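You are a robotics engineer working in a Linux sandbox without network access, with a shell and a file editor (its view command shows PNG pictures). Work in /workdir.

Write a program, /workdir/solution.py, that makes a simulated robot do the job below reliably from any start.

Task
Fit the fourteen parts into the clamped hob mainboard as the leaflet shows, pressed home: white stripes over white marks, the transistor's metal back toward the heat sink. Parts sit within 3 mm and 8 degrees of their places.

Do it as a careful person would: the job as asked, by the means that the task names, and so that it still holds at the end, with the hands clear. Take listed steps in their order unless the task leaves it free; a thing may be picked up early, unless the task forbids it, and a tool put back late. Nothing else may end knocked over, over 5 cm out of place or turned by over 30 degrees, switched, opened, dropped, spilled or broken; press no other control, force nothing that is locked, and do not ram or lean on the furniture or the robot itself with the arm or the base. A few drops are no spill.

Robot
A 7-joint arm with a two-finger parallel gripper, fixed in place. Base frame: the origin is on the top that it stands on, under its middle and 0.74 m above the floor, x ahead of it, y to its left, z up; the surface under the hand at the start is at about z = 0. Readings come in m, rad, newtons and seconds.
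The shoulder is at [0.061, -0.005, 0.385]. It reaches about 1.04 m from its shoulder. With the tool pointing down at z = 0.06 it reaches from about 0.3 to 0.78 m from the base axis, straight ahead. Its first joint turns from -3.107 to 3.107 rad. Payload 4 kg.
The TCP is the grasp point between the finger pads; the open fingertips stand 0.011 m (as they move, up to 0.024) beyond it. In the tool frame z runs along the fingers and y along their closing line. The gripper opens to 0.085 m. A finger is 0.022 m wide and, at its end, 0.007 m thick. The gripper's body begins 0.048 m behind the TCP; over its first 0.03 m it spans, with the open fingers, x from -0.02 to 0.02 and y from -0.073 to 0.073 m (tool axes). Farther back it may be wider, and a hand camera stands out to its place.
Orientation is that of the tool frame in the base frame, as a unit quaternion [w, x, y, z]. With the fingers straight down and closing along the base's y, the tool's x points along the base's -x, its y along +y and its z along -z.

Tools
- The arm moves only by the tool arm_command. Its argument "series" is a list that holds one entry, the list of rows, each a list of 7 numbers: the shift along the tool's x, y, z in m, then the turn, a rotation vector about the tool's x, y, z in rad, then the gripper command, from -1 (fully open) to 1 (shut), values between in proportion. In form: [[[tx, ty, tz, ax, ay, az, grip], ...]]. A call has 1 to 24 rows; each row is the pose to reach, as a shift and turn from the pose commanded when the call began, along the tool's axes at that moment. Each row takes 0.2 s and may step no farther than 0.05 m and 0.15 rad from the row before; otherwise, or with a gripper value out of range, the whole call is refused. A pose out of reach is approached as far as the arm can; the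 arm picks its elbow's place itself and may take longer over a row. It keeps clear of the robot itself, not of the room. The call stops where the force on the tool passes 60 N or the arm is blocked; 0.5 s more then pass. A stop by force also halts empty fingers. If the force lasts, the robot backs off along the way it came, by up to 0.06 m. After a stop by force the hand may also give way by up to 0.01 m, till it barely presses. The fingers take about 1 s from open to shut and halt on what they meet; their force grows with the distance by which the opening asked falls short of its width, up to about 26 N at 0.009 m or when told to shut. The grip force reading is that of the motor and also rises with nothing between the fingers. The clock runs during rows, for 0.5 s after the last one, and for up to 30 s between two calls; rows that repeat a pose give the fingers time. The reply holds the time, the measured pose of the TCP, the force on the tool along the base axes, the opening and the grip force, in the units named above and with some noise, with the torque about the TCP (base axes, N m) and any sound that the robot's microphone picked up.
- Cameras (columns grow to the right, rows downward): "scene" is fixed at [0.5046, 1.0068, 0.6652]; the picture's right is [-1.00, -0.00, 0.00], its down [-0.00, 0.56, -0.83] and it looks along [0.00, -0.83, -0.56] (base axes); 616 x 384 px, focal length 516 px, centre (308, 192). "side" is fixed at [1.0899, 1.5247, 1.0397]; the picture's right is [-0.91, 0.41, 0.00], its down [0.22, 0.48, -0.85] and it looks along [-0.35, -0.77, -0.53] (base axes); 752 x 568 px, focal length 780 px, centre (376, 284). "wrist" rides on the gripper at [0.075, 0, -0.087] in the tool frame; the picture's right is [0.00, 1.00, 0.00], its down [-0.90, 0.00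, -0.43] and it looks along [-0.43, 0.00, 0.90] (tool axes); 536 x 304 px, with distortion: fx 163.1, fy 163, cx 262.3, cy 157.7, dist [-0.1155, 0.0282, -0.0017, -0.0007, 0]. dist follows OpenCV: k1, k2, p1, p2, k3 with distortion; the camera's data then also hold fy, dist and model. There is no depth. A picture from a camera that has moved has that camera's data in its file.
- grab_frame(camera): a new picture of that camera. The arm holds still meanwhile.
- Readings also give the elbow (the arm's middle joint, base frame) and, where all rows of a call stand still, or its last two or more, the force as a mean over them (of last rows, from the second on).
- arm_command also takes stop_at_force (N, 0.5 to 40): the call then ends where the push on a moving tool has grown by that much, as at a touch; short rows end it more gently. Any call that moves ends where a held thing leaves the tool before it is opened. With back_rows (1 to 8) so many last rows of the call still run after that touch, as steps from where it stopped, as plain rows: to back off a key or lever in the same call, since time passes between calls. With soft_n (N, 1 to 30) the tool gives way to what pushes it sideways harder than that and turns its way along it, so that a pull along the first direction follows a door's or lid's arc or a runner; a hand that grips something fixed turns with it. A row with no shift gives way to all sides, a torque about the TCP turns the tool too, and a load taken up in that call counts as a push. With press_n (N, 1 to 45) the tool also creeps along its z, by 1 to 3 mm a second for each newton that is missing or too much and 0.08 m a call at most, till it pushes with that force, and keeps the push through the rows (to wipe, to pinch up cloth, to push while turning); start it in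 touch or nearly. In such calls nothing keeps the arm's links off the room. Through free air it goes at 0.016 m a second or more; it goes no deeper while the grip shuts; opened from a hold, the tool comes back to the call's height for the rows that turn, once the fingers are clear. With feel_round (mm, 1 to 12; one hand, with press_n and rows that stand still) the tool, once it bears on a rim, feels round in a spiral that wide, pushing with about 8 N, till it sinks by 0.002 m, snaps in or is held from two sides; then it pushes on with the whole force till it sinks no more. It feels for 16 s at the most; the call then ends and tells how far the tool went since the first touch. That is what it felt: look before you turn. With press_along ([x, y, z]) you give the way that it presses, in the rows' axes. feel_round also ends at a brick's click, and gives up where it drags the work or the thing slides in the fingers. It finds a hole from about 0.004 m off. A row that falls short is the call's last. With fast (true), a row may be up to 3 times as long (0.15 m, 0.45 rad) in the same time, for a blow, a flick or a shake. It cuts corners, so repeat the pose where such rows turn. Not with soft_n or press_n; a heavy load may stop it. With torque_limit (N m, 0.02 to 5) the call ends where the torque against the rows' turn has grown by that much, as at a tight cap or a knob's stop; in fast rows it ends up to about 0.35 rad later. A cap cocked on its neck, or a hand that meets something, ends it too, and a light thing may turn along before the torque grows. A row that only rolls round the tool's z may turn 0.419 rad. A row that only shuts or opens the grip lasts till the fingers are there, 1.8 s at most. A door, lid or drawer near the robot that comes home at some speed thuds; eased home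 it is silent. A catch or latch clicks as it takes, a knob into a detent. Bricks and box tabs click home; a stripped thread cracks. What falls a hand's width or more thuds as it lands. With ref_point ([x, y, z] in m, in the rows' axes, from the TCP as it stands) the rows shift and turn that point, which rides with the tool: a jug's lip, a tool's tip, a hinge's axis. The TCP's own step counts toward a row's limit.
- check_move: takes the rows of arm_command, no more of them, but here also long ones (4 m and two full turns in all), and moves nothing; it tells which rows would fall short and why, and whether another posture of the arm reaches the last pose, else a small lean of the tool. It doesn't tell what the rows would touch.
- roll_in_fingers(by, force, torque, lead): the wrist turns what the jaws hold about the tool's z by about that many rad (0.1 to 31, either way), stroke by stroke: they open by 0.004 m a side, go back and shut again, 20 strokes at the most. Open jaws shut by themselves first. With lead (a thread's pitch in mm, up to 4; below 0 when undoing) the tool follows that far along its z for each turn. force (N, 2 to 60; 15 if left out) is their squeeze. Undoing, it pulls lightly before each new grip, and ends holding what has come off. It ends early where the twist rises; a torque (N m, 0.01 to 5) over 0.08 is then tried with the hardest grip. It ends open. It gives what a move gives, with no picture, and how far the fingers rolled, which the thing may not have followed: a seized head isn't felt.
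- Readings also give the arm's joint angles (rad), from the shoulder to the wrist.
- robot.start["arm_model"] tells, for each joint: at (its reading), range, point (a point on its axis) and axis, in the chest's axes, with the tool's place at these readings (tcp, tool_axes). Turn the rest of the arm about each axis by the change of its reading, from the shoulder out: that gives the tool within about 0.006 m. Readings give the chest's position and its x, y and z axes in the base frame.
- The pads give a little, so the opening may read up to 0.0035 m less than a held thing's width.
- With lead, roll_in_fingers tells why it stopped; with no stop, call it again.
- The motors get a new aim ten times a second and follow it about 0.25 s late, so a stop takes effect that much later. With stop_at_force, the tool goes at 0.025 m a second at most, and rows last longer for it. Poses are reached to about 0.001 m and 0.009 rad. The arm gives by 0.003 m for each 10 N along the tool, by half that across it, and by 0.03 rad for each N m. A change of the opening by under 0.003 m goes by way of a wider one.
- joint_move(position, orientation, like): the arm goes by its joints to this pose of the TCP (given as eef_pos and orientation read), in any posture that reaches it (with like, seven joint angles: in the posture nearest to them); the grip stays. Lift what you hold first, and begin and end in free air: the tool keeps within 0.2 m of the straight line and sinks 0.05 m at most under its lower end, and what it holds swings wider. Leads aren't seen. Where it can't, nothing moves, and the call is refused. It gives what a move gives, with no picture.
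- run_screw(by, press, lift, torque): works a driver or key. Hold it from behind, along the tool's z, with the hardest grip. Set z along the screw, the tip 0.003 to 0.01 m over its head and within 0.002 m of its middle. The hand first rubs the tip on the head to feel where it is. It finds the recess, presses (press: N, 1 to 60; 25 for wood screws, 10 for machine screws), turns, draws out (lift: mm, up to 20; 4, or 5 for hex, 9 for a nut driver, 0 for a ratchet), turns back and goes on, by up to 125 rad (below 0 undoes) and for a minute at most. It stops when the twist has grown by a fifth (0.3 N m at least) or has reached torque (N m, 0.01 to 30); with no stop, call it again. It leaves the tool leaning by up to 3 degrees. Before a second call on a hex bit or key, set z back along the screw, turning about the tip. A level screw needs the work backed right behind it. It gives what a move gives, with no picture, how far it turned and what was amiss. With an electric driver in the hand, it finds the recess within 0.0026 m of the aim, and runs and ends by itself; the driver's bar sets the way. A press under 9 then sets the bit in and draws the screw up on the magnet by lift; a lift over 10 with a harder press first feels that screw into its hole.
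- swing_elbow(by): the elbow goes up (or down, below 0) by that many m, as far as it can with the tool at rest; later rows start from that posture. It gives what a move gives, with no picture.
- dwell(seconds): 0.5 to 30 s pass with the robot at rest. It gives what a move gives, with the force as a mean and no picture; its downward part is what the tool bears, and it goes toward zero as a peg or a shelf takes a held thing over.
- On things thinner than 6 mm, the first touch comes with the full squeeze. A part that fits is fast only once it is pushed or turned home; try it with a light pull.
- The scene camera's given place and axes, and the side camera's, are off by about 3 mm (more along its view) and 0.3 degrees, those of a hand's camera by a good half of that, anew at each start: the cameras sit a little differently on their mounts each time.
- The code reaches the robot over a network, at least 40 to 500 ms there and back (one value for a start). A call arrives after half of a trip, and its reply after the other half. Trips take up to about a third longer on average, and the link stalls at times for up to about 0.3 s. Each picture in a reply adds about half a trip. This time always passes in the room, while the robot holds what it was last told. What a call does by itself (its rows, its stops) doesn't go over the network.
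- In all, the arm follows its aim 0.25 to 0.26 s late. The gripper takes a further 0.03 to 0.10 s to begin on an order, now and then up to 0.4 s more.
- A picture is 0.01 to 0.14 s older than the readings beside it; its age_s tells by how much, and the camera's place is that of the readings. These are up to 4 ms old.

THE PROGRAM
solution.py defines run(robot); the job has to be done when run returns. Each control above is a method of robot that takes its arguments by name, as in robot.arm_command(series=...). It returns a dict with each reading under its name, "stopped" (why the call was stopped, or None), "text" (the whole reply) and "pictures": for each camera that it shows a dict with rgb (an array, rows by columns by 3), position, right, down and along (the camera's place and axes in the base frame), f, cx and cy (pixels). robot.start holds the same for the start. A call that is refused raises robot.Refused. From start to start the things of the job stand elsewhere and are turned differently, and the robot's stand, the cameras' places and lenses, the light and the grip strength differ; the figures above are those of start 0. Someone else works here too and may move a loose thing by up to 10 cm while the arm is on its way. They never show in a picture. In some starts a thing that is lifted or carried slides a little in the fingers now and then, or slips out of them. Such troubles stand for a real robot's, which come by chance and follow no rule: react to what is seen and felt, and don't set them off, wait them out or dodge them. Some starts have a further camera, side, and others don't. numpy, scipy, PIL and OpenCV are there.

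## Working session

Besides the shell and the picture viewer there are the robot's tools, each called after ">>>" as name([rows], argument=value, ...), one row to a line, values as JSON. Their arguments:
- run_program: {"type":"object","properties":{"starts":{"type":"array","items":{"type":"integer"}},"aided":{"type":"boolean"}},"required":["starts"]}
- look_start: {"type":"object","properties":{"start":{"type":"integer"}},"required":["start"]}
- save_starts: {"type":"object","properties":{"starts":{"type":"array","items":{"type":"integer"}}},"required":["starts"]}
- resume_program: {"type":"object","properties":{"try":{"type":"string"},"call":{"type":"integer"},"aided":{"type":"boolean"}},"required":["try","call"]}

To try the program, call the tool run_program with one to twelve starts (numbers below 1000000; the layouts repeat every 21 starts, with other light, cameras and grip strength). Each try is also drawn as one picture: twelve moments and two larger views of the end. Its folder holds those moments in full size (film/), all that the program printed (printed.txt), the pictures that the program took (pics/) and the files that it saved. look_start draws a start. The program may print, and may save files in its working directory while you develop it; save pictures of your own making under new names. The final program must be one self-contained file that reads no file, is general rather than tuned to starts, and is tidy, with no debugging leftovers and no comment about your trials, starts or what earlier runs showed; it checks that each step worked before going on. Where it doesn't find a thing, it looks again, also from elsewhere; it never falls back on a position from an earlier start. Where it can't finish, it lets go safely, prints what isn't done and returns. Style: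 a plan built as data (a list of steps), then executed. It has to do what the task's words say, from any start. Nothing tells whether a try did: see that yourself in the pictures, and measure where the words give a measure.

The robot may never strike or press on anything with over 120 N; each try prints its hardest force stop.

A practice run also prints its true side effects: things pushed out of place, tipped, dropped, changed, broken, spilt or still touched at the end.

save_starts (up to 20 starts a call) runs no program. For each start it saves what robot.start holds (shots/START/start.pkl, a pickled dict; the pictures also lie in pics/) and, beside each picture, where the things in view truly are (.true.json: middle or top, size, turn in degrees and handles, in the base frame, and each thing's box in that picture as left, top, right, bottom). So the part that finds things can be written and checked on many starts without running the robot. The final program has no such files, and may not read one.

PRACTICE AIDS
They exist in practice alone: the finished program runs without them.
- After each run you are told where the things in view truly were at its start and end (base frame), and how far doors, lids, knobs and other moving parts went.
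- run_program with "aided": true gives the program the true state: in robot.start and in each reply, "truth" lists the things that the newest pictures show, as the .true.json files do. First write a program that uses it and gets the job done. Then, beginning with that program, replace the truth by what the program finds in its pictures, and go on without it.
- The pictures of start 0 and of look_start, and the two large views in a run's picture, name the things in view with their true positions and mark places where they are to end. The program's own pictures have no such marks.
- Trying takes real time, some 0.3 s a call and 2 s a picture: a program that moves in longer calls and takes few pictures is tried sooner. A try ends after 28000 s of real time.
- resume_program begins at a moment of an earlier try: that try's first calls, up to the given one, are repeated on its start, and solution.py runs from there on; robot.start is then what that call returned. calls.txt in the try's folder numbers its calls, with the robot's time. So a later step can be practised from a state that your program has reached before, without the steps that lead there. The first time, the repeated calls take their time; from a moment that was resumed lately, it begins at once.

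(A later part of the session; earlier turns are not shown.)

```bash
cd /workdir && cat src/g_scene.py src/g_travel.py
```

```text
# ---------------------------------------------------------------- what stands where

WORKPLACE = (1.5, 0.9)
UNSEEN_HEIGHT = 0.09  # a thin, shiny top doesn't show, so unknown things count as this tall
BOUNDLESS_TABLE = Thing([block('table', 4000, 4000, -30, 0)], frame())
COME_IN_FOAM = ('transistor', 'rectifier', 'control card')
SEARCH_ORDER = ('yellow capacitor', 'blue can', 'purple can', 'ring choke', 'transformer', 'heat sink', 'control card',
                'black capacitor', 'grey capacitor', 'rectifier', 'relay', 'transistor', 'buzzer', 'fuse')


class Scene:
    def __init__(self):
        self.parts, self.clutter = parts_list(), []
        self.table, self.green = BOUNDLESS_TABLE, np.zeros((0, 3))
        self.board = Thing(board_solids())
        self.foams, self.tall = [], [Thing(stand_solids(), frame())]

    def things(self, but=()):
        """All that stands on the table, as far as its place is known."""
        return [thing for thing in (self.board, *self.foams, *self.tall, *self.parts) if thing.pose is not None and thing not in but]

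    def obstacles(self, but=()):
        return Obstacles([box for thing in self.things(but) for box in thing.boxes()] + self.clutter)

    def floor(self, height=0.0):
        """The board's frame, at this height over the table."""
        return frame(self.board.pose[:3, :3], (*self.board.pose[:2, 3], height))

    def seats(self, part):
        return [self.board.pose @ frame(turn(angle * DEG * Z), part.seat) for angle in part.turns]

    def loose(self):
        return [part for part in self.parts if not part.fitted]

    def loose_near(self, pose, part, within):
        """The other loose parts that come this close to the part at this pose, the nearest first."""
        box = Obstacles([(pose @ frame(at=part.middle), part.size / 2)])
        others = [(box.distances(apply(other.pose, other.skin)).min(), other) for other in self.loose()
                  if other is not part and other.pose is not None]
        return [other for room, other in sorted(others, key=lambda item: item[0]) if room < within]

    def ground(self, points, but=None):
        """The height of what a thing would rest on at these points."""
        heights = np.zeros(points.shape[:-1])
        fitted = [part for part in self.parts if part.fitted and part is not but]
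        for pose, half in self.board.boxes()[:2] + [thing.boxes()[0] for thing in self.foams + fitted]:
            heights[(np.abs(apply(inverse(pose), points)[..., :2]) < half[:2]).all(-1)] = pose[2, 3] + half[2]
        return heights

    def edge_holding(self, part):
        """The direction into the foam block in whose edge the part's pins stick, if they do."""
        for foam in self.foams if part.pose[2, 2] > 0.95 and len(part.pins) else ():
            x, y, z = apply(inverse(foam.pose), part.pose[:3, 3])
            beyond = np.abs((x, y)) - FOAM_SIZE / 2
            if abs(z) < PIN / 2 and abs(beyond.max()) < np.abs(part.pins).max() + 4 * MM:
                return -foam.pose[:3, beyond.argmax()] * np.sign((x, y)[beyond.argmax()])
        return None

    def on_table(self, points, margin=0.0):
        top = self.table.solids[0]
        return (apply(inverse(self.table.pose), points)[..., :2] @ top.out.T < top.offsets[:-2] - margin).all(-1)

    def map_out(self, pictures):
        """Find the table's outline, the wall, the leaflet and the foam blocks; tells whether all are there."""
        if not pictures:
            return False
        unhidden = [np.float32(picture.render([BOUNDLESS_TABLE, self.tall[0]])[1] == 'table') for picture in pictures]

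        def shows(points, paint):
            seen = np.array([np.where(picture.sample(points, mask) > 0.99, likeness(picture.sample(points), paint) > 1.5, np.nan)
                             for picture, mask in zip(pictures, unhidden)])
            return np.nansum(seen, 0), np.isfinite(seen).sum(0)

        def pink(points):
            count, views = shows(points, 'pink')
            return (2 * count - views) / np.maximum(views, 1)

        def covered(points):
            count, views = shows(points, 'table')
            return np.where(count > 0, -1, (views > 0) * self.on_table(points))

        sheet = Sheet(self.floor(), WORKPLACE, 5 * MM)
        green = cv2.morphologyEx(np.uint8(shows(sheet.points, 'table')[0] > 0), cv2.MORPH_OPEN, np.ones((9, 9)))
        if not green.any():
            return False
        self.green = np.vstack([self.green, sheet.place(cv2.convexHull(cv2.findNonZero(green))[:, 0])])
        outline = cv2.approxPolyDP(cv2.convexHull(np.float32(apply(inverse(sheet.pose), self.green)[:, :2])), 0.01, True)[:, 0]
        self.table = Thing([Solid('table', outline / MM, -30, 0)], self.floor())
        self.foams = [Thing(foam_solids(), pose) for vote, pose in find_rectangles(pink, self.floor(FOAM_TOP), WORKPLACE, FOAM_SIZE, 3) if vote > 0.55]
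        vote, foot = find_rectangles(covered, self.floor() @ frame(at=0.25 * Y), (1.0, 0.5), LEAFLET_FOOT, 1, np.arange(-30, 31, 5) * DEG)[0]
        face = foot @ frame(turn(-LEAFLET_SLANT * X), -Y * LEAFLET_FOOT[1] / 2)
        behind = max(outline[:, 1].max(), apply(inverse(self.floor()), foot[:3, 3])[1] + LEAFLET_FOOT[1] / 2)
        wall = Thing([block('any', 3000, 100, 0, 900, y=behind / MM + 50)], self.floor())
        self.tall[1:] = [wall, Thing(leaflet_solids(), face)]
        debug('map', round(vote, 2), apply(inverse(self.floor()), foot[:3, 3]), len(self.foams))
        return vote > 0.4 and len(self.foams) == 2

    def judge(self, part, place, pictures, count=3, thorough=True):
        """The part's pose near this place as the pictures show it, or None if they don't show the place."""
        views = views_of(part, place, pictures, [self.table, *self.things([part])], count)
        levels = np.unique(self.ground(place + np.vstack([0 * Z, tube_skin(part.radius / 2, [0], 8)]), part))
        return estimate(part, place, views, levels, self.obstacles([part]), thorough) if views else None

    def match(self, part, pose, pictures):
        """How well the pictures agree with the part at this pose, or None if they don't show it."""
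        views = views_of(part, apply(pose, part.middle), pictures, [self.table, *self.things([part])], 3)
        tallies = [view.tally(pose[None], view.shown(pose, part.fine)) for view in views]
        return sum((value * cover).sum() for value, cover in tallies) / (sum(cover.sum() for _, cover in tallies) + 1) if views else None

    def spot(self, pictures, parts, least=0.1, around=None, span=WORKPLACE):
        """Give a rough pose to those of these parts that the pictures show where nothing known stands."""
        sheet = Sheet(self.floor() if around is None else frame(at=around * (1, 1, 0)), span, 2.5 * MM)
        ground = self.ground(sheet.points)
        points = np.dstack([sheet.points[..., :2], ground + 5 * MM])
        shares, total = dict.fromkeys(PAINTS, 0), 3
        for picture in pictures:
            depth, paints = picture.render([self.table, *self.things()])
            rays = picture.pose[:3, 3] - points
            distance = np.linalg.norm(rays, axis=-1)
            weight = np.float32((picture.sample(points, depth * (paints != 'any')) > distance - 5 * MM) * rays[..., 2] / distance ** 3)
            for paint, purity in purities(picture.rgb, backdrop(picture.rgb, paints)).items():
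                shares[paint] += weight * np.nan_to_num(picture.sample(points, purity))
            total += weight
        near = 1 / (1 + (np.maximum(np.linalg.norm(points - self.board.pose[:3, 3], axis=-1) - 0.4, 0) / 0.1) ** 2)
        room = Obstacles([box for thing in self.tall for box in thing.boxes()]).distances(points.reshape(-1, 3)).min(0)
        near *= np.clip(room.reshape(ground.shape) / (12 * MM), 0, 1)
        in_foam = cv2.erode(np.uint8(np.abs(ground - FOAM_TOP) < MM), np.ones((11, 11)))
        for part in sorted(parts, key=lambda part: SEARCH_ORDER.index(part.name)):
            prior = near * (1 + 1.5 * in_foam * (part.name in COME_IN_FOAM))
            for place in part.missed:
                prior = prior * np.where(np.linalg.norm((points - place)[..., :2], axis=-1) < part.radius + 5 * MM, 0.4, 1)
            self.pick_out(part, pictures, sheet, sum(shares[paint] for paint in part.telling) / total, prior, ground, least)

    def pick_out(self, part, pictures, sheet, evidence, prior, ground, least):
        """Put the part on that patch of its colour which it fits best."""
        inner, outer = np.prod(np.sort(part.size)[1:]) ** 0.5 / 4 / sheet.cell, 1.3 * part.radius / sheet.cell
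        votes = prior * (cv2.GaussianBlur(evidence, (0, 0), inner) - cv2.GaussianBlur(evidence, (0, 0), outer))
        for other in self.loose():
            if other.pose is not None:
                cells = sheet.cells(apply(inverse(sheet.pose) @ other.pose, other.hull))
                cv2.fillConvexPoly(votes, cv2.convexHull(np.int32(cells.round())), 0)
        cells = [cell for vote, cell in sheet.peaks(votes, part.radius + 5 * MM, 7) if vote > max(least / 2, 0.3 * votes.max())]
        if part.lost_at is not None:
            cells.append(np.unravel_index(np.linalg.norm(sheet.points - part.lost_at, axis=-1).argmin(), votes.shape)[::-1])
        found = []
        for x, y in cells:
            guess = self.judge(part, np.r_[sheet.points[y, x, :2], ground[y, x] + part.size.min() / 2], pictures, thorough=False)
            if guess and guess.fit > least and guess.match > 2 * least - 0.3 and votes[y, x] != 0:
                found.append((prior[y, x] * guess.merit, guess, votes[y, x]))
        debug('spot', part.name, [(round(float(v), 2), round(g.match, 2), round(float(r), 2), round(g.fit, 2), apply(inverse(self.floor()), g.pose[:3, 3]).round(3)[:2].tolist()) for r, g, v in found])
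        if found:
            part.pose, part.lost_at = max(found, key=lambda item: item[0])[1].pose, None

    def mistaken(self, part, guess, pictures):
        """Tells whether another loose part explains the pictures clearly better than this guess; it is then put there."""
        place, part.pose = apply(guess.pose, part.middle), None
        for other in self.loose():
            if other is not part and 0.6 < other.radius / part.radius < 1.7:
                rival = self.judge(other, place, pictures, thorough=False)
                if rival and rival.match > max(guess.match + 0.1, 0.4) and rival.merit > max(guess.merit, 0.25) \
                        and np.linalg.norm(apply(rival.pose, other.middle) - place) < 0.6 * other.radius:
                    other.pose = rival.pose
                    return True
        part.pose = guess.pose
        return False

    def find_clutter(self, pictures):
        """Box in whatever else stands about: columns that look strange and that no picture sees through."""
        sheet, sights = Sheet(self.floor(), WORKPLACE, 5 * MM), []
        for picture in pictures:
            depth, paints = picture.render([self.table, *self.things()])
            strange = np.uint8(backdrop(picture.rgb, paints) < 1)
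            plain = 1 - cv2.dilate(strange | np.uint8(paints == 'any'), np.ones((4, 4)))
            sights.append((picture, depth * plain, cv2.dilate(cv2.erode(strange, np.ones((2, 2))), np.ones((5, 5)))))
        ground = self.ground(sheet.points)
        known = Obstacles([box for thing in self.things(self.foams) for box in thing.boxes()])
        room = np.array([known.distances(row).min(0) for row in np.dstack([sheet.points[..., :2], ground + 5 * MM])])
        standing, heights = self.on_table(sheet.points, 0.03) & (room > 12 * MM), np.zeros(ground.shape)
        for rise in np.arange(5, 120, 10) * MM:
            points = np.dstack([sheet.points[..., :2], ground + rise])
            through = sum(picture.sample(points, depth) > np.linalg.norm(points - picture.pose[:3, 3], axis=-1)
                          for picture, depth, _ in sights)
            odd = sum(picture.sample(points, strange) > 0.5 for picture, _, strange in sights)
            standing &= (through == 0) & (odd > (rise < 0.01))
            heights[standing] = ground[standing] + (rise + 10 * MM if rise < 0.11 else 0.3)
        raised = cv2.erode(np.uint8(ground > 0), np.ones((5, 5))) > 0
        bare = cv2.erode(np.uint8(ground == 0), np.ones((5, 5))) > 0
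        _, labels, stats, _ = cv2.connectedComponentsWithStats(np.uint8(bare & (heights > 0)))
        heights = np.where((labels > 0) & (stats[labels, cv2.CC_STAT_AREA] > 4), np.maximum(heights, UNSEEN_HEIGHT), heights * raised)
        self.clutter = []
        for row, line in enumerate(heights.reshape(len(heights) // 2, 2, -1, 2).max((1, 3))):
            for height, run in itertools.groupby(range(len(line)), line.__getitem__):
                if height:
                    run = list(run)
                    middle = sheet.place((run[0] + run[-1] + 0.5, 2 * row + 0.5)) + Z * height / 2
                    self.clutter.append((frame(sheet.pose[:3, :3], middle), np.array([len(run) * sheet.cell, sheet.cell, height / 2])))

# ---------------------------------------------------------------- travelling and looking

def route(arm, goal, joints, obstacles, points, calm=0):
    """Tool poses from the arm's aim up, across and down to the goal, turning as the joints would on the way there.

    On a calm route the tool stands upright and at an easy reach for most of the way."""
    kinematics = arm.kinematics
    start, end = kinematics.bearing(arm.aim), kinematics.bearing(goal)

    def attitude(share):
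        T = kinematics.forward(arm.joints + share * (joints - arm.joints))[0]
        return turn(-kinematics.bearing(T)[0] * Z) @ T[:3, :3]

    first, last = (turn_vector(attitude(share).T @ turn(-bearing[0] * Z) @ T[:3, :3])
                   for share, bearing, T in ((0, start, arm.aim), (1, end, goal)))
    length = max(gap(arm.aim, goal)[0], 0.2 * np.abs(joints - arm.joints).max()) + 0.3 * calm
    shares, path = np.linspace(0, 1, 3 + int(length / 0.015)), []
    for share in shares:
        bearing = start + share * (end - start)
        T = kinematics.pose(bearing)
        T[:3, :3] = turn(bearing[0] * Z) @ attitude(share) @ turn(first + share * (last - first))
        bearing, weight = kinematics.bearing(T), calm * min(1, 4 * share, 4 - 4 * share)
        bearing[1] += weight * (np.clip(bearing[1], 0.38, 0.62) - bearing[1])
        bearing[3:5] *= 1 - weight
        path.append(obstacles.above(kinematics.pose(bearing), points, min(0.035, 0.009 + 0.4 * length * min(share, 1 - share))))
    heights = np.array([T[2, 3] for T in path])
    for i, T in enumerate(path):
        T[2, 3] = (heights - 0.015 * np.maximum(np.abs(np.arange(len(path)) - i) - 2, 0)).max()
    rising = arm.line(arm.aim, path[0], 0.02) + [path[0]] if path[0][2, 3] > arm.aim[2, 3] + MM else []
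    poses = [path[0]]
    for T, ahead in zip(path[1:], path[2:] + [None]):
        if ahead is None or len(arm.line(poses[-1], ahead, 0.04)) > 1:
            poses += arm.line(poses[-1], T, 0.04)
    if path[-1][2, 3] > goal[2, 3] + MM:
        poses += [path[-1]] * 2 + arm.line(path[-1], goal, 0.015)
    return rising, poses[1:] + [goal] * 2


def detour(arm, goal, joints, obstacles, points):
    """Postures that lead by the joints from above the arm's aim to above the goal, clear of the obstacles."""
    kinematics = arm.kinematics
    for lifts in sorted(lattice(*[(0, 0.04, 0.09, 0.16, 0.26)] * 2), key=sum):
        tops = [obstacles.above(shifted(T, lift * Z), points, 0.03) for T, lift in zip((arm.aim, goal), lifts)]
        first, last = (kinematics.track(posture, arm.line(T, top)) for posture, T, top in zip((arm.joints, joints), (arm.aim, goal), tops))
        if first is not None and last is not None:
            postures = np.linspace(first, last, 4 * int(np.ceil(np.abs(last - first).max() / 0.8 + 0.01)) + 1)
            if all(obstacles.clearance(apply(kinematics.forward(posture)[0], points), 0.03, 2) > 0.022 for posture in postures):
                return tops[0], postures[4::4]
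    return None


def travel(arm, goal, obstacles, opening=None, load=(), onward=()):
    """Take the tool to the goal clear of the obstacles, setting the opening on the way; tells whether it is there."""
    kinematics = arm.kinematics
    openings = [arm.width] if opening is None else np.linspace(arm.width, opening, 4)
    points = np.vstack([HAND, *map(finger_points, openings), np.reshape(load, (-1, 3))])
    grip = arm.grip if opening is None else grip_for(opening)

    def sound(joints, poses):
        reached = kinematics.track(joints, [*poses, *onward])
        return reached is not None and abs(reached[4]) < 2.4 and abs(reached[2]) < 1.2 and kinematics.margin(reached) > 0.07

    def postures():
        found = [item for item in kinematics.postures(goal) if sound(item[1], [goal])]
        return [joints for _, joints in sorted(found, key=lambda item: np.linalg.norm(item[1] - arm.joints) - 6 * item[0])]

    for calm, joints in itertools.product((0, 0.6, 1), postures()[:3]):
        rising, poses = route(arm, goal, joints, obstacles, points, calm)
        if max(T[2, 3] for T in poses) < max(arm.aim[2, 3], goal[2, 3], 0.2) + 0.2 and sound(arm.joints, rising + poses):
            debug('travel', calm, len(poses), arm.joints.round(2), joints.round(2))
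            if arm.follow(rising + poses, [arm.grip] * len(rising) + [grip] * len(poses)):
                return arm.rest()
            debug('SHORT', arm.joints.round(2), arm.reply['text'][:200])
            if arm.stopped:
                return False
            break
    for joints in postures():
        if plan := detour(arm, goal, joints, obstacles, points):
            debug('DETOUR', len(plan[1]), plan[0][2, 3].round(2), arm.joints.round(2), joints.round(2))
            arm.move(plan[0], step=0.03)
            if all(arm.jump(kinematics.forward(posture)[0], posture) for posture in plan[1]):
                rising, poses = route(arm, goal, joints, obstacles, points)
                if arm.follow(rising + poses, [arm.grip] * len(rising) + [grip] * len(poses)):
                    return arm.rest()
            if arm.stopped:
                return False
    debug('NOWAY', (arm.aim, arm.joints, goal, points, list(onward), obstacles.back, obstacles.half, arm.width) if 'Fake' in str(type(arm.robot)) else len(postures()))
    return False


def viewpoint(arm, camera, target, direction, radius, distances, obstacles):
    """A tool pose from which the hand camera sees this ball from about that direction, as close as may be."""
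    options = []
    ways = [unit(turn(swerve * Z) @ direction + steeper * Z)
            for swerve in (0, 0.5, -0.5) for steeper in (0, 0.6, 2)]
    if direction[2] > 0.95:
        ways = [direction] + [unit(Z + lean * turn(angle * Z) @ X) for angle in np.arange(8) * np.pi / 4 for lean in (0.3, 0.7)]
    for yaw, pitch in lattice(np.arange(16) * np.pi / 8, np.array([-15, 0, 18, 34]) * DEG):
        R = turn(yaw * Z) @ turn(pitch * Y) @ DOWNWARD
        effort = 0.12 * gap(frame(R), arm.aim)[1]
        for way in ways:
            x, y, z = -way @ R @ camera[:3, :3]
            for distance in distances:
                extent = np.arctan(radius / distance)
                if z > 0.5 and abs(np.arctan(x / z)) < min(0.67, 1 - extent) and extent - 0.8 < np.arctan(y / z) < 0.1 - extent:
                    cost = np.log(distance) + 1.2 * np.arccos(min(way @ direction, 1)) + effort + 0.2 * abs(x / z)
                    options.append((cost, R, target + distance * way))
    sight = np.linspace(0.25, 1, 12)[:, None]
    for _, R, eye in sorted(options, key=lambda option: option[0]):
        T = frame(R, eye - R @ camera[:3, 3])
        if arm.kinematics.ease(T) > 0.15 and obstacles.shortfall(T, [LOOK_OPENING], 0.014, 0.018) <= 0 \
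                and obstacles.distances(target + sight * (eye - target) + 0.004 * Z).min(initial=1) > -0.002:
            return T
    return None
```

```bash
cd /workdir && cat src/h_plan.py dev/dbg.py dev/tail.py dev/x4.py
```

```text
# ---------------------------------------------------------------- planning a part's next move

PLAY = 4 * MM
TIGHT_PLAY = 2 * MM
GRAZE = 0.9 * MM * Z  # the fingers may come this much nearer to what is under them
OVER_CLIPS = 10.2 * MM
STAGING_TIERS = (  # the hand's sideways rolls, the fingers' play, their clearance and the least spread of their contact
    ((0,), PLAY, 1.5 * MM, 1.5 * MM), ((0,), TIGHT_PLAY, 0.7 * MM, 0.8 * MM),
    ((8, -8, 15, -15, 22, -22), 2 * PLAY, 1.5 * MM, 1.2 * MM), ((0,), MM, -0.7 * MM, 0.6 * MM))
BARE_TABLE = Obstacles([])
FOAM_EDGE = Obstacles([(frame(at=0.1 * Y), (0.1, 0.1, FOAM_TOP))])


@dataclass
class Move:
    """A grip, the room that the fingers get on each side before they shut, and the part's pose then and at the end."""
    score: float
    grip: Grip
    play: float
    source: np.ndarray
    goal: np.ndarray


@dataclass
class Rest:
    """A way for a part to rest: its pose at a site, what stands round it there, and the moves that fit it from there."""
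    pose: np.ndarray
    around: Obstacles
    exits: list
    worth: float


class Planner:
    def __init__(self, scene, kinematics, part):
        self.scene, self.kinematics, self.part, self.obstacles = scene, kinematics, part, scene.obstacles([part])
        self.rests = {}

    def ease(self, pose, axes):
        """How well the arm reaches the part at this pose with these tool axes, and the place above it."""
        tool = pose @ frame(axes, self.part.middle - 0.015 * axes[:, 2])
        return min(self.kinematics.ease(tool), self.kinematics.ease(shifted(tool, 0.06 * Z)))

    def reaches(self, tool):
        return all(self.kinematics.postures(shifted(tool, height * Z)) for height in (0, 0.05))

    def doubt(self, axes):
        """A grip like one that has failed is tried last."""
        return 2.5 * sum(np.trace(axes.T @ other) > 2.85 for other in self.part.failed)

    def fittings(self, pose, around, reachable=True):
        """Moves from this pose straight to the seat, the best first."""
        part, options, moves = self.part, [], []
        for axes, _ in tool_axes(part, pose, (0,) if part.shape == 'rod' else (0, 15, -15, 30, -30, 45, -50, -56, -61, -65)):
            upright = 1 if part.shape == 'rod' else -axes[2, 2]
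            for seat in self.scene.seats(part) if upright > np.cos(46 * DEG) and abs(axes[2, 1]) < 0.5 or part.shape == 'rod' else ():
                if part.shape == 'rod':
                    seat = shifted(seat, Z * OVER_CLIPS) @ turned(frame(), X * np.arctan2(pose[2, 1], pose[2, 2]), part.middle)
                ease = min(self.ease(seat, axes), self.ease(pose, axes) if reachable else 1)
                if ease > 0.05:
                    options.append((3 * ease + 7 * upright - self.doubt(axes), axes, seat))
        for score, axes, seat in sorted(options, key=lambda option: -option[0]):
            if len(moves) < 6:
                grip = best_grip(part, axes, [(shifted(pose, GRAZE), around, PLAY, 1.5 * MM), (seat, self.obstacles, TIGHT_PLAY, 0.6 * MM)], 1.1 * MM)
                if grip and self.reaches(seat @ grip.hand) and (not reachable or self.reaches(pose @ grip.hand)):
                    moves.append(Move(score + grip.hold - 2 * (grip.width > 0.06), grip, PLAY, pose, seat))
        return sorted(moves, key=lambda move: -move.score)

    def slants(self):
        """The part's directions that may point up when it leans on a foam block's edge."""
        part = self.part
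        angle = (58 if part.size[1] < 8 * MM else 42) * DEG
        return [np.array([0, side * np.cos(angle), np.sin(angle)]) for side in (1, -1)
                if part.shape in ('box', 'ring') and not part.stands and part.size[2] * np.sin(angle) > FOAM_TOP + 2 * MM]

    def ways_to_rest(self, axis, on_side):
        """The part's directions that may point up when fingers closing along this axis set it down."""
        part, up = self.part, self.part.pose[2, :3]
        if part.shape == 'rod':
            return [unit(up * (0, 1, 1))]
        if part.shape == 'can':
            sides = tube_skin(1, [0], 8) if abs(axis[2]) > 0.5 else [np.cross(Z, axis), np.cross(axis, Z)]
        else:
            sides = [Y, -Y] + [X, -X] * int(part.shape == 'box' and (abs(up[0]) > 0.6 or part.size[1] > 0.01)) + self.slants()
        ends = [-Z] * int(part.shape == 'can' or not self.topples(up) and (up[2] < -0.6 or abs(up[0]) > 0.6)) + [Z] * int(part.stands and up[2] > 0.6)
        tipped = [unit(up * (1, 0, 1) + 0.6 * side * Y) for side in (1, -1) if self.topples(up)]
        return [way for way in [*sides, *ends * (not on_side)] if abs(way @ axis) < 0.1] + tipped

    def topples(self, up):
        """Tells whether the part, with this direction up, stands on a narrow side and falls flat once it is tipped."""
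        part = self.part
        return part.shape in ('box', 'ring') and abs(up[1]) < 0.6 and up[2] < 0.25 and part.size[1] < 0.5 * np.abs(up * (1, 0, 1)) @ part.size

    def rest(self, up):
        """The part set down with this direction up, on the bare table or leaning on an edge that runs along x."""
        part, R, propped = self.part, swing(up, Z), 0.3 < up[2] < 0.95
        pose = resting(part, (turn(np.pi * (propped and R[1, 2] < 0) * Z) @ R)[None], np.zeros(3), 0)[0]
        if propped:
            points = apply(pose, part.fine[0])
            pose = shifted(pose, -Y * points[points[:, 2] < FOAM_TOP, 1].max())
        around = FOAM_EDGE if propped else BARE_TABLE
        falls = abs(up[1]) > 0.3 and self.topples(up)
        exits = [] if falls else self.fittings(pose, around, False)
        leads_on = up[2] < -0.9 or up @ part.pose[2, :3] < 0.9 if part.shape == 'can' else (abs(up[1]) > 0.9 or falls) and bool(self.slants())
        worth = 0.5 * exits[0].score - 1.8 * propped - abs(up[0]) * (part.shape == 'box') if exits else -1.5 if leads_on else -4
        return Rest(pose, around, exits, worth - 2 * sum(up @ other > 0.95 for other in part.rested))

    def edges(self):
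        """Free sites along the foam blocks' edges, with y pointing into the block."""
        scene, sites = self.scene, []
        for foam, quarter, along in itertools.product(scene.foams, range(4), (0, 0.025, -0.025, 0.045, -0.045)):
            out = FOAM_SIZE[1 - quarter % 2] / 2
            site = foam.pose @ frame(turn(quarter * 90 * DEG * Z)) @ frame(at=(along, -out, -FOAM_TOP))
            room = scene.obstacles([self.part, foam]).distances(apply(site, [(0, -0.012, 0.01), (0, 0.012, 0.025)])).min()
            if room > self.part.radius + 0.012 and scene.on_table(site[:3, 3], 0.07):
                sites.append(site)
        return sites

    def spots(self):
        """Free places on the table, the best first."""
        points = Sheet(self.scene.floor(), (0.96, 0.66), 0.03).points.reshape(-1, 3)
        room = self.obstacles.distances(points + 0.01 * Z).min(0) - self.part.radius
        reach = np.linalg.norm(points[:, :2] - self.kinematics.shoulder[:2], axis=1)
        cost = (np.linalg.norm(points - self.scene.board.pose[:3, 3], axis=1) + 0.3 * np.linalg.norm(points - self.part.pose[:3, 3], axis=1)
                - 6 * np.minimum(room, 0.05) + 2 * np.maximum(np.abs(reach - 0.5) - 0.1, 0))
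        order = np.argsort(cost)
        return points[order][(self.scene.on_table(points, 0.1) & (room > 0.015))[order]][:40]

    def setting_down(self, grip, rest):
        """The best free place for this way of resting, from which one of its exits can be taken."""
        def room(pose, grip):
            tool = pose @ grip.hand
            tool = shifted(tool, (3 + 7 * abs(tool[2, 1])) * MM * Z)
            return self.obstacles.shortfall(tool, [min(grip.width + 0.02, STROKE)], 3 * MM, 6 * MM) <= 0

        found = []
        groups = [self.edges()] if rest.around is FOAM_EDGE else [[frame(turn(yaw * DEG * Z), spot) for yaw in range(0, 360, 30)] for spot in self.spots()]
        for number, sites in enumerate(groups):
            for pose in (site @ rest.pose for site in sites):
                ease = self.ease(pose, grip.hand[:3, :3])
                if ease > 0.15 and room(pose, grip):
                    distance, turning = gap(pose, self.part.pose)
                    onward = [move.score + 5 * after for move in rest.exits[:4]
                              if (after := self.ease(pose, move.grip.hand[:3, :3])) > 0.15 and room(pose, move.grip)]
                    if onward or not rest.exits:
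                        found.append((3 * ease + max(onward, default=0) - 0.15 * turning - distance - 0.03 * number, pose))
            if found and number >= 9:
                break
        return max(found, key=lambda item: item[0])[1] if found else None

    def shifts(self, on_side, rolls):
        """Ways to take the part up and lay it down, the best first; a hand rolled sideways tips the part as it shuts."""
        part, options = self.part, []
        for (axes, tilt), roll in itertools.product(tool_axes(part, part.pose, (0, 15, -15, 30, -30, 42, -42, -50, -58)), rolls):
            source = turned(part.pose, roll * DEG * np.cross(Z, part.pose[:3, :3] @ axes[:, 1]), apply(part.pose, part.middle))
            ease = self.ease(source, axes)
            for up in self.ways_to_rest(axes[:, 1], on_side) if ease > 0 else ():
                lean = np.arccos(np.clip(-axes[:, 2] @ up, -1, 1))
                if lean < 59 * DEG:
                    key = tuple(up.round(1))
                    rest = self.rests[key] = self.rests.get(key) or self.rest(up)
                    cost = (tilt * DEG) ** 2 + lean ** 2 + 0.2 * abs(roll) + 2.5 * abs(axes[2, 1]) + self.doubt(axes)
                    options.append((rest.worth + 3 * ease - cost, axes, source, rest))
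        return sorted(options, key=lambda option: -option[0])

    def staging(self, on_side=False):
        """The best move that sets the part down elsewhere, so that it can be fitted from there."""
        for worth, (rolls, play, clear, least) in itertools.product((-3, -np.inf), STAGING_TIERS):
            grips, counts = [], collections.Counter()
            for score, axes, source, rest in self.shifts(on_side, rolls):
                if len(grips) < 12 and counts[id(rest)] < 5 and rest.worth > worth:
                    places = [(shifted(source, GRAZE * clear / (1.5 * MM)), self.obstacles, play, clear), (rest.pose, rest.around, PLAY, MM)]
                    grip = best_grip(self.part, axes, places, least)
                    if grip and self.reaches(source @ grip.hand):
                        grips.append((score + 0.7 * grip.hold - 2 * (grip.width > 0.06), grip, source, rest))
                        counts[id(rest)] += 1
            for score, grip, source, rest in sorted(grips, key=lambda item: -item[0]):
                goal = self.setting_down(grip, rest)
                if goal is not None:
                    return Move(score, grip, play, source, goal)
        return None

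    def pressing(self, seat, start):
        """The tool's pose with the shut fingertips on top of the part at this seat, and the point that bears on it."""
        part, options = self.part, []
        for yaw, lean in lattice((90, -90, 0, 180), (0, 8, -8, 16, -16, 26, -26)):
            axes = turn(yaw * DEG * Z) @ DOWNWARD @ turn(lean * DEG * Y)
            tip = np.array([-np.sign(axes[2, 0].round(3)) * PAD / 2 * (part.shape in ('box', 'can')), 0, fingertip(0)])
            tool = seat @ frame(axes, part.size[2] * Z - axes @ tip)
            lack = self.obstacles.shortfall(tool, [0], 1.2 * MM, 5 * MM)
            ease = min(self.kinematics.ease(tool), self.kinematics.ease(shifted(tool, 0.04 * Z)), 0.2)
            cost = 0.004 * abs(lean) + 0.05 * (yaw in (0, 180)) + 300 * max(lack, 0) + 0.005 * gap(tool, start)[1]
            options.append((ease - cost, tool, tip))
        return max(options, key=lambda option: option[0])[1:]
import pickle, time, sys, traceback
np.set_printoptions(precision=4,suppress=True,linewidth=200,legacy='1.25')
LOG=[]; NOTES=[]; TRUTH={}
DBG=open('debug.txt','w')
def debug(*a): print('#%d'%len(LOG),*a,file=DBG,flush=True)
TN={'heat sink':'heat sink','transistor':'power transistor','rectifier':'rectifier module','black capacitor':'black film capacitor','ring choke':'ring choke','transformer':'small transformer','grey capacitor':'grey film capacitor','control card':'control card','relay':'white relay','yellow capacitor':'yellow film capacitor','fuse':'ceramic fuse','buzzer':'buzzer','purple can':'purple can capacitor','blue can':'blue can capacitor'}
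def pose_text(scene,part,T): L=inverse(scene.floor())@T; return 'at %s up %s yaw %d'%((apply(L,part.middle)*1000).round(1).tolist(),L[2,:3].round(2).tolist(),np.arctan2(L[1,0],L[0,0])/DEG)
def truth_off(scene,part):
    t=TRUTH.get(TN[part.name]); return 0 if t is None else np.linalg.norm(apply(part.pose,part.centre)-t['centre'])
def truth_text(scene,part,T):
    t=TRUTH.get(TN[part.name])
    if t is None: return ''
    return 'ERR %s dyaw %d tilt %d/%d'%(((apply(T,part.centre)-t['centre'])*1000).round(1).tolist(),(np.arctan2(T[1,0],T[0,0])/DEG-t['yaw']+90)%360-90,np.arccos(np.clip(T[2,2],-1,1))/DEG,t['tilt'])
def tag(p,job): p.call=len(LOG); p.meta=(len(LOG),job.arm.pose.copy(),job.arm.width); return p
def note(kind,job,part,pictures):
    s=job.scene
    NOTES.append(dict(kind=kind,call=len(LOG),part=part and part.name,pics=[p.meta for p in pictures],gains=job.gains,mount=job.mount,board=s.board.pose,table=(s.table.solids[0].outline,s.table.pose),foams=[f.pose for f in s.foams],tall=[t.pose for t in s.tall],wall=s.tall[1].centre,clutter=s.clutter,poses={p.name:(p.pose,p.fitted) for p in s.parts},truth=dict(TRUTH)))
class Rec:
    def __init__(s,robot):
        s.r=robot; s.start=robot.start; s.Refused=robot.Refused
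        for t in s.start.get('truth',[]): TRUTH[t['name']]=t
    def __getattr__(s,name):
        def f(**k):
            if len(LOG)>1300: raise RuntimeError('watchdog')
            try: r=getattr(s.r,name)(**k)
            except s.Refused as e: LOG.append((name,k,{})); debug('REFUSED',name,e); raise
            LOG.append((name,k,{a:b for a,b in r.items() if a!='pictures'}))
            for t in r.get('truth',[]): TRUTH[t['name']]=t
            if r.get('stopped') and 'stop_at_force' not in k: debug('STOP',r['stopped'],r['force'])
            if r.get('heard') and r['heard']!='snap': debug('HEARD',r['heard'])
            return r
        return f

def inhand(job,part,held):
    if 'Fake' in str(type(job.robot)): return
    TRUTH.pop(TN[part.name],None); p=job.picture(); T=job.arm.pose@held; t=TRUTH.get(TN[part.name])
    note('inhand',job,part,[p]); NOTES[-1]['held']=held
    if t is not None:
        a=unit(job.arm.pose[:3,1]*(1,1,0)); M=np.c_[a,np.cross(Z,a),Z]
        debug('inhand',part.name,((t['centre']-apply(T,part.centre))*1000@M).round(1),'dyaw',round((t['yaw']-np.arctan2(T[1,0],T[0,0])/DEG+90)%180-90),'tilt',t['tilt'],'toolz',(job.arm.pose[:3,2]@M).round(1),'match',job.scene.match(part,T,[p]))

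_run=run
def run(robot):
    t0=time.time()
    try: _run(Rec(robot))
    except Exception: traceback.print_exc(file=sys.stdout); traceback.print_exc(file=DBG)
    finally:
        pickle.dump((LOG,NOTES),open('log.pkl','wb')); print('cpu',round(time.process_time()),'wall',round(time.time()-t0),'calls',len(LOG))

import os
def run(robot):
    L,N=pickle.load(open('/workdir/runs/014_start2/log.pkl','rb')); n=[n for n in N if n['kind']=='survey'][0]
    job=Job(robot); S=job.scene; job.gains,job.mount=n['gains'],n['mount']; arm=job.arm
    S.board.pose=n['board']; S.table=Thing([Solid('table',n['table'][0]/MM,-30,0)],n['table'][1])
    S.foams=[Thing(foam_solids(),p) for p in n['foams']]; S.clutter=n['clutter']
    S.tall[1:]=[Thing([block('any',3000,100,0,900,y=n['wall'][1]/MM)],n['tall'][1]),Thing(leaflet_solids(),n['tall'][2])]
    for p in S.parts: p.pose,p.fitted=n['poses'][p.name]

    job.surveys=1
    global ATTEMPTS; ATTEMPTS=3
    try: job.fit('relay')
    except Trouble as e: print(e)
    job.withdraw()
```

```bash
cd /workdir && cat dev/slips.py dev/lib.py dev/ed.py dev/v.sh && python3 dev/slips.py 0 | tail -40; ls runs | tail -30; ls /tmp/*.py dev/tmp
```

```text
exec(open('/workdir/dev/lib.py').read())
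import re
for d in sorted(glob.glob('/workdir/runs/'+sys.argv[1]+'*')):
    name=d.split('/')[-1]
    if not os.path.exists(d+'/debug.txt') or not os.path.exists(d+'/log.pkl'): continue
    R=Run(name); ev=[]; n=0; last=None
    for l in open(d+'/debug.txt'):
        m=re.match(r'#(\d+) (?:move|grab) (\S+)',l)
        if m: part=m[2]
        m=re.match(r'#(\d+) shut',l)
        if m: n+=1; last=int(m[1])
        m=re.match(r'#(\d+) .*held thing left',l)
        if m and last:
            i=int(m[1]); r=R.L[i-1][2]; r0=R.L[last-1][2]
            ev.append('%s#%d(+%d,t%.1f,dz%.0f,dxy%.0f,w%.0f/%.0f,f%.0f)'%(part[:5],i,i-last,r['time']-r0['time'],1000*(r['eef_pos'][2]-r0['eef_pos'][2]),1000*np.linalg.norm(np.subtract(r['eef_pos'],r0['eef_pos'])[:2]),r['width']*1000,r0['width']*1000,r0['grasp_force']))
    print(name,'picks',n,*ev)
import sys,pickle,glob,time,os
os.environ['OPENBLAS_NUM_THREADS']='1'; os.environ['OMP_NUM_THREADS']='1'
for f in sorted(glob.glob('/workdir/src/[a-z]_*.py')): exec(compile(open(f).read(),f,'exec'))
cv2.setNumThreads(1)
np.set_printoptions(precision=4,suppress=True,linewidth=200,legacy='1.25')
exec([l for l in open('/workdir/dev/dbg.py') if l.startswith('TN')][0])
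def debug(*a): pass
RUNS=sorted(glob.glob('/workdir/runs/00[89]_*'),key=lambda r:int(r.split('start')[1])%21)
def load(run):
    L=pickle.load(open(run+'/log.pkl','rb')); gains=white_balance(np.vstack([e['pic']['rgb'] for e in L[:2]]))
    for e in L: e['P']=Picture(e['pic'],gains,Thing(hand_solids(e['width']),e['tool']))
    return L
def truth_of(L,name,i):
    for e in L[i::-1]+L[i:]:
        for t in e['truth']:
            if t['name']==name: return t
def scenery(L,board):
    out=[Thing(board_solids(),board)]; seen=[]
    for e in L:
        for t in e['truth']:
            if 'pink' in t['name'] and not any(np.linalg.norm(np.subtract(t['centre'],s))<0.05 for s in seen):
                seen.append(t['centre']); out.append(Thing([block('pink',190,146,0,14)],frame(turn(t['yaw']*DEG*Z),(*t['centre'][:2],board[2,3]-0.02))))
            if t['name']=='leaflet' and abs(apply(inverse(board),t['centre'])[0])<0.2 and not any(np.linalg.norm(np.subtract(t['centre'],s))<0.05 for s in seen):
                seen.append(t['centre']); out.append(Thing([Solid('any',[(-96,0),(96,0),(39,265)],-210,210,0)],frame(turn(t['yaw']*DEG*Z),(*t['centre'][:2],board[2,3]-0.02))))
    return out
def overlay(P,part,pose,size=200,others=[]):
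    c=apply(pose,part.centre); v=c-P.pose[:3,3]; z=unit(v); x=unit(np.cross(z,Z)) if z[2]>-0.99 else unit(np.cross(z,X)); y=np.cross(z,x)
    s=Sheet(frame(np.stack([x,y,z],1),c),(2.6*part.radius,)*2,2.6*part.radius/size)
    im=np.clip(255*(np.nan_to_num(P.sample(s.points))/200).clip(0)**0.75,0,255).astype(np.uint8)
    eye=apply(inverse(pose),P.pose[:3,3]); h=part.cast(eye,apply(inverse(pose),s.points.reshape(-1,3))-eye)
    lab=np.where(np.isfinite(h.min(0)),np.array([part.paints.index(q.paint) for q in part.solids])[h.argmin(0)]+1,0).reshape(size,size).astype(np.uint8)
    edge=(cv2.dilate(lab,np.ones((2,2)))!=cv2.erode(lab,np.ones((2,2)))); im[edge]=im[edge]*0.4+np.array([255,0,255])*0.6
    return im
def sheet(tiles,cols,name='v/a.png'):
    tiles=list(tiles)
    while len(tiles)%cols: tiles.append(np.zeros_like(tiles[0]))
    cv2.imwrite(name,np.vstack([np.hstack(tiles[i:i+cols]) for i in range(0,len(tiles),cols)])[...,::-1])

exec(''.join(l for l in open('/workdir/dev/dbg.py') if l.startswith('def pose_text')))

def note(*a): pass
def inhand(*a): pass
def truth_text(*a): return ''
def truth_off(*a): return 0
def tag(p,j): return p

import json
class Run:
    """A program run's pictures and notes."""
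    def __init__(s,name):
        s.L,s.N=pickle.load(open(f'/workdir/runs/{name}/log.pkl','rb'))
        fs=sorted(glob.glob(f'/workdir/runs/{name}/pics/*_wrist.png'),key=lambda f:int(f.split('/')[-1].split('_')[0]))[1:]
        s.files=dict(zip([i+1 for i,(n,k,r) in enumerate(s.L) if n=='grab_frame'],fs)); s.start=int(name.split('start')[1])
    def state(s,call):
        r=[r for n,k,r in s.L[:call] if 'eef_pos' in r][-1]; w,x,y,z=r['orientation']
        return frame(Rotation.from_quat([x,y,z,w]).as_matrix(),r['eef_pos']),r['width']
    def note(s,call): return ([n for n in s.N if n['call']<=call] or s.N[:1])[-1]
    def picture(s,call):
        call=min(s.files,key=lambda c:abs(c-call)); n=s.note(call); f=s.files[call]; d=json.load(open(f[:-3]+'json')); d['rgb']=cv2.imread(f)[...,::-1]
        T,w=s.state(call); return Picture(d,n['gains'],Thing(hand_solids(w),T)).mounted(n['mount'])
    def scene(s,call): return scene_of(s.note(call))
def layout(k):
    n=pickle.load(open(f'/workdir/v/scene{k}.pkl','rb')); return scene_of(n),n['start']
def scene_of(n):
        S=Scene(); S.board.pose=n['board']; S.table=Thing([Solid('table',n['table'][0]/MM,-30,0)],n['table'][1])
        S.foams=[Thing(foam_solids(),p) for p in n['foams']]; S.clutter=n['clutter']
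        S.tall[1:]=[Thing([block('any',3000,100,0,900,y=n['wall'][1]/MM)],n['tall'][1]),Thing(leaflet_solids(),n['tall'][2])]
        for p in S.parts: p.pose,p.fitted=n['poses'][p.name]
        return S
def sub(f,a,b,n=1):
    f='/workdir/'+f; s=open(f).read(); assert s.count(a)>=1,(f,a); open(f,'w').write(s.replace(a,b,n))
def between(f,a,b,new):
    f='/workdir/'+f; s=open(f).read(); i=s.index(a); j=s.index(b,i) if b else len(s); open(f,'w').write(s[:i]+new+s[j:])
#!/bin/bash
# compact view of a run's debug file: v.sh RUN FROM TO [extra grep -v]
awk -v a=$2 -v b=$3 '{n=substr($1,2)+0; if(n>=a&&n<=b)print}' /workdir/runs/$1/debug.txt | grep -v "travel\|   ->\| spot \|grasp\| map \|${4:-zzzz}" | sed -E 's/stopped in row [0-9]+: the force on the tool changed.*/touch/; s/; the commanded pose is now the measured one//; s/([0-9]\.[0-9]{3})[0-9]+/\1/g; s/ None $//; s/, /,/g; s/  +/ /g; s/-?0\.0([],])/0\1/g; s/\.0([],])/\1/g; s/STOP stopped in row . it sank and bears.*/sank/' | grep -v "=====\| sank\|it sank" | cut -c1-170
010_start10
010_start15
010_start3
010_start5
010_start7
010_start9
011_start0
011_start12
011_start4
012_start0
012_start10
012_start9
013_start0
013_start12
013_start2
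013_start6
014_start0
014_start12
014_start14
014_start2
014_start6
014_start8
015_start2
016_start2
017_start2
018_start2
018_start23
019_start2
019_start23
020_start2
/tmp/b0.py
/tmp/c.py
/tmp/can.py
/tmp/f.py
/tmp/mp.py
/tmp/np.py
/tmp/nw.py
/tmp/ov.py
/tmp/q.py
/tmp/q2.py
/tmp/q3.py
/tmp/r.py
/tmp/sl.py
/tmp/st.py
/tmp/t.py
/tmp/t2.py
/tmp/t3.py
/tmp/z.py
/tmp/zz.py

dev/tmp:
b0.py
c.py
can.py
f.py
ins.py
mp.py
np.py
nw.py
ov.py
q.py
q2.py
q3.py
r.py
sl.py
st.py
t.py
t2.py
t3.py
z.py
zz.pyTraceback (most recent call last):
  File "/workdir/dev/slips.py", line 6, in <module>
    R=Run(name); ev=[]; n=0; last=None
  File "<string>", line 51, in __init__
ValueError: too many values to unpack (expected 2)
```

```bash
cd /workdir && cat dev/fk.py; du -sh runs; df -h . | tail -1
```

```text
exec(open('/workdir/dev/lib.py').read())
from multiprocessing import Pool
class Fake:
    class Refused(Exception): pass
    def __init__(s,i):
        s.start=pickle.load(open(f'/workdir/shots/{i}/start.pkl','rb')); s.kin=Kinematics(s.start); s.q=np.array(s.start['joint angles'])
        w,x,y,z=s.start['orientation']; s.T=frame(Rotation.from_quat([x,y,z,w]).as_matrix(),s.start['eef_pos']); s.w=0.085; s.block=0; s.t=0; s.n=dict(j=0)
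    def reply(s,**k):
        x,y,z,w=Rotation.from_matrix(s.T[:3,:3]).as_quat()
        return dict(dict(time=round(s.t),eef_pos=s.T[:3,3].tolist(),orientation=[w,x,y,z],force=[0,0,0],wrist_torque=[0,0,0],width=s.w,stopped=None,text='',**{'joint angles':s.q}),**k)
    def arm_command(s,series,**o):
        T0=s.T; last=np.eye(4); assert 1<=len(series[0])<=24
        if o.get('stop_at_force') in (2,2.5) and len(series[0])>5: return s.reply(stopped='touch')
        for r in series[0]:
            S=frame(turn(r[3:6]),r[:3]); d,a=gap(last,S); assert d<=0.05 and a<=0.15,(d,a); last=S
            q=s.kin.track(s.q,[T0@S]); s.t+=0.2
            if q is None: s.n['short']=s.n.get('short',0)+1; return s.reply(text='out of reach')
            s.q=q; s.T=T0@S; s.w=max((1-r[6])/2*STROKE,s.block if r[6]==1 else 0)
            if r[6]<1: s.block=0
        s.t+=0.8
        if 'press_n' in o: return s.reply(heard='snap' if s.w<1e-4 else None)
        return s.reply()
    def joint_move(s,position,orientation,like):
        w,x,y,z=orientation; s.T=frame(Rotation.from_quat([x,y,z,w]).as_matrix(),position); s.q=np.array(like); s.n['j']+=1; return s.reply()
def one(k):
    global debug,print
    log=[]; debug=lambda *a: log.append(a); print=lambda *a: log.append(('P',)+a)
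    S,n=layout(k); F=Fake(n); J=Job(F); J.scene=S; rng=np.random.default_rng(k+int(os.environ.get('SEED',0)))
    def inspect(p):
        return Estimate(p.pose,1,1,0.0 if p.name=='buzzer' else 0.1,lean_of(p,p.pose)>6*DEG)
    J.inspect=inspect; J.picture=lambda *a:None; S.match=lambda *a:1; J.feel_holes=lambda h,p,f: J.descend(h,p,[5])
    pk=J.pick
    def pick(p,m):
        J.arm.open_to(0.02); F.block=0
        oo=J.arm.open_to
        def ot(w,wait=0):
            if w==0: F.block=m.grip.width
            oo(w,wait)
        J.arm.open_to=ot
        try: return pk(p,m)
        finally: J.arm.open_to=oo
    J.pick=pick
    sd=J.set_down
    def set_down(p,h,m): sd(p,h,m); p.pose=m.goal
    J.set_down=set_down
    out=[]
    for p in S.parts:
        if os.environ.get('SEED'):
            up=p.rests[rng.integers(len(p.rests))] if rng.random()<0.3 else turn(rng.random()*6.3*Z)@Y if p.shape=='can' else Y*rng.choice([1,-1])
            up=Y if up[2]>0.9 and not p.stands else up
            for _ in range(200):
                at=apply(S.floor(),rng.uniform(-1,1,3)*(0.3,0.17,0)); lv=S.ground(at[None])[0]
                T=resting(p,(turn(rng.random()*6.3*Z)@swing(up,Z))[None],at,lv)[0]
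                if lv<0.021 and S.obstacles([p]).distances(apply(shifted(T,0.002*Z),p.skin)).min()>0.001 and np.ptp(S.ground(apply(T,p.hull)))==0 and np.linalg.norm(at)>0.3: break
            p.pose=T
        if p.pose is None: out.append(p.name+':-'); continue
        t=time.time(); i0=len(log); keep=p.pose
        for i in range(5):
            try: J.advance(p)
            except Trouble as e:
                log.append(('T',str(e)[:18]))
                if p.pose is None: break
            if p.fitted: break
        if not p.fitted: p.pose=S.seats(p)[0]; p.fitted=True; log.append(('T','FAILED '+pose_text(S,p,keep)))
        d=''
        for a in log[i0:]:
            if a[0]=='move':
                up=eval(a[8].split('up ')[1].split(' yaw')[0])
                d+=('' if a[1]==p.name else a[1])+('F' if a[2]!='set_down' else 'P' if 0.3<up[2]<0.95 else 'T' if up[2]<-0.9 else 'E' if abs(up[0])>0.9 and p.shape!='can' else 's')+('%.0f'%a[4] if a[4]<2 else '')+('t%d'%(a[6]*1000) if a[6]<PLAY else '')+('z' if abs(a[7][0][2])>0.5 else '')
            if a[0]=='T': d+='<'+a[1]+'>'
            if a[0]=='top touch' and a[3]>9: d+='L%d'%a[3]
        if d not in('F','sF'): out.append(f'{p.name[:6]}:{d}'+(f'({time.time()-t:.0f}s)' if time.time()-t>40 else ''))
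    pickle.dump(log,open(f'v/fk{k}.pkl','wb'))
    return f'{k} {F.n} '+' '.join(out)
with Pool(2) as pool:
    for o in pool.imap(one,[k for k in range(21) if k!=18] if sys.argv[1]=='all' else eval(sys.argv[1])): sys.stdout.write(o+'\n'); sys.stdout.flush()
2.0G	runs
/dev/vda        252G  3.7G   78G   5% /
```

```bash
cd /workdir && for p in 011 012 013 014; do python3 dev/slips.py $p; done; grep -n "held thing left\|HEARD\|TROUBLE\|SURVEY" runs/014_start6/debug.txt | cut -c1-150 | head -60
```

```text
011_start0 picks 28 relay#422(+39,t100.1,dz300,dxy326,w20/40,f26) relay#422(+39,t100.1,dz300,dxy326,w20/40,f26) relay#422(+39,t100.1,dz300,dxy326,w20/40,f26) fuse#589(+8,t14.8,dz34,dxy484,w0/6,f24) purpl#805(+2,t6.8,dz66,dxy101,w0/12,f26) purpl#805(+2,t6.8,dz66,dxy101,w0/12,f26)
011_start12 picks 64 recti#407(+2,t4.3,dz42,dxy165,w0/30,f32) recti#407(+2,t4.3,dz42,dxy165,w0/30,f32) ring#937(+2,t4.2,dz56,dxy89,w0/33,f32) ring#937(+2,t4.2,dz56,dxy89,w0/33,f32) ring#1034(+18,t46.0,dz48,dxy68,w0/33,f32) ring#1034(+18,t46.0,dz48,dxy68,w0/33,f32) relay#1388(+50,t142.6,dz2,dxy1,w0/19,f32) fuse#1628(+2,t4.6,dz47,dxy131,w0/6,f30) fuse#1628(+2,t4.6,dz47,dxy131,w0/6,f30) purpl#1838(+1,t1.3,dz6,dxy1,w0/10,f32) purpl#1918(+1,t1.4,dz6,dxy2,w0/10,f32) blue#2169(+2,t5.8,dz61,dxy74,w0/15,f32) blue#2169(+2,t5.8,dz61,dxy74,w0/15,f32) blue#2249(+2,t6.6,dz56,dxy79,w0/15,f32) blue#2249(+2,t6.6,dz56,dxy79,w0/15,f32)
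011_start4 picks 60 heat#167(+79,t196.4,dz104,dxy569,w20/80,f40) heat#349(+68,t163.0,dz359,dxy95,w31/80,f39) heat#349(+68,t163.0,dz359,dxy95,w31/80,f39) heat#349(+68,t163.0,dz359,dxy95,w31/80,f39) grey#1139(+2,t2.4,dz19,dxy0,w0/32,f40) grey#1139(+2,t2.4,dz19,dxy0,w0/32,f40) contr#1279(+22,t41.0,dz18,dxy47,w20/40,f38) contr#1279(+22,t41.0,dz18,dxy47,w20/40,f38) contr#1279(+22,t41.0,dz18,dxy47,w20/40,f38) purpl#2133(+2,t5.2,dz36,dxy76,w0/12,f40) purpl#2133(+2,t5.2,dz36,dxy76,w0/12,f40) purpl#2222(+25,t56.7,dz-2,dxy263,w0/13,f40)
012_start0 picks 5
012_start10 picks 4 yello#260(+3,t8.6,dz69,dxy76,w0/27,f30)
012_start9 picks 4 buzze#71(+1,t1.2,dz8,dxy0,w0/13,f32)
013_start0 picks 24
013_start12 picks 6 trans#127(+2,t4.9,dz63,dxy239,w0/16,f31) trans#173(+2,t5.9,dz81,dxy167,w0/16,f32)
013_start2 picks 11
013_start6 picks 6
014_start0 picks 20
014_start12 picks 25 fuse#521(+2,t5.8,dz65,dxy146,w0/6,f30) purpl#703(+2,t5.7,dz12,dxy186,w0/12,f32)
014_start14 picks 18 black#194(+2,t4.7,dz36,dxy52,w0/36,f27) ring#297(+2,t6.7,dz57,dxy107,w0/32,f27)
014_start2 picks 21
014_start6 picks 15 fuse#667(+2,t6.8,dz43,dxy396,w0/6,f24)
014_start8 picks 22
44:#55 SURVEY 137.4 10 [] 45
163:#169 TROUBLE the arm finds no way there
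186:#181 TROUBLE the arm finds no way there
209:#193 TROUBLE the arm finds no way there
232:#205 TROUBLE the arm finds no way there
255:#218 TROUBLE the arm finds no way there
278:#230 TROUBLE the arm finds no way there
301:#242 TROUBLE the arm finds no way there
324:#254 TROUBLE the arm finds no way there
347:#266 TROUBLE the arm finds no way there
370:#278 TROUBLE the arm finds no way there
393:#290 TROUBLE the arm finds no way there
416:#302 TROUBLE the arm finds no way there
698:#618 TROUBLE it is not where it seemed to be
708:#639 TROUBLE it is not where it seemed to be
730:#667 STOP stopped in row 22: the held thing left the tool; the commanded pose is now the measured one [-0.9, -0.5, -0.9]
739:#669 TROUBLE it slipped out of the fingers
749:#685 TROUBLE it is not where it seemed to be
759:#703 TROUBLE it is not where it seemed to be
787:#746 SURVEY 2853.4 10 [] 17
793:#753 TROUBLE it is not where it seemed to be
825:#799 SURVEY 3032.4 10 [] 48
830:#810 TROUBLE it is not where it seemed to be
868:#850 SURVEY 3252.7 5 [] 0
873:#858 TROUBLE it is not where it seemed to be
905:#892 SURVEY 3407.1 6 [] 8
910:#901 TROUBLE it is not where it seemed to be
940:#940 SURVEY 3559.7 9 [] 13
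948:#953 TROUBLE it is not where it seemed to be
983:#982 SURVEY 3754.7 3 ['black capacitor', 'buzzer', 'purple can'] 0
991:#986 TROUBLE it is not where it seemed to be
1020:#1020 SURVEY 3887.0 6 ['black capacitor', 'buzzer', 'purple can', 'blue can'] 0
1032:#1035 TROUBLE the fingers find no hold on it
1058:#1081 SURVEY 4093.0 8 ['black capacitor', 'fuse', 'buzzer', 'purple can', 'blue can'] 0
1059:#1081 TROUBLE it is not to be seen
1087:#1116 SURVEY 4212.4 6 ['black capacitor', 'buzzer', 'purple can', 'blue can'] 0
1088:#1116 TROUBLE it is not to be seen
1114:#1145 SURVEY 4315.2 6 ['black capacitor', 'buzzer', 'purple can', 'blue can'] 0
1115:#1145 TROUBLE it is not to be seen
1140:#1181 SURVEY 4419.8 8 ['black capacitor', 'fuse', 'buzzer', 'purple can', 'blue can'] 0
1141:#1181 TROUBLE it is not to be seen
1166:#1222 SURVEY 4553.1 6 ['black capacitor', 'buzzer', 'purple can', 'blue can'] 0
1167:#1222 TROUBLE it is not to be seen
1194:#1254 SURVEY 4673.7 6 ['black capacitor', 'buzzer', 'purple can', 'blue can'] 0
1195:#1254 TROUBLE it is not to be seen
1220:#1294 SURVEY 4805.0 8 ['black capacitor', 'purple can', 'blue can'] 0
```

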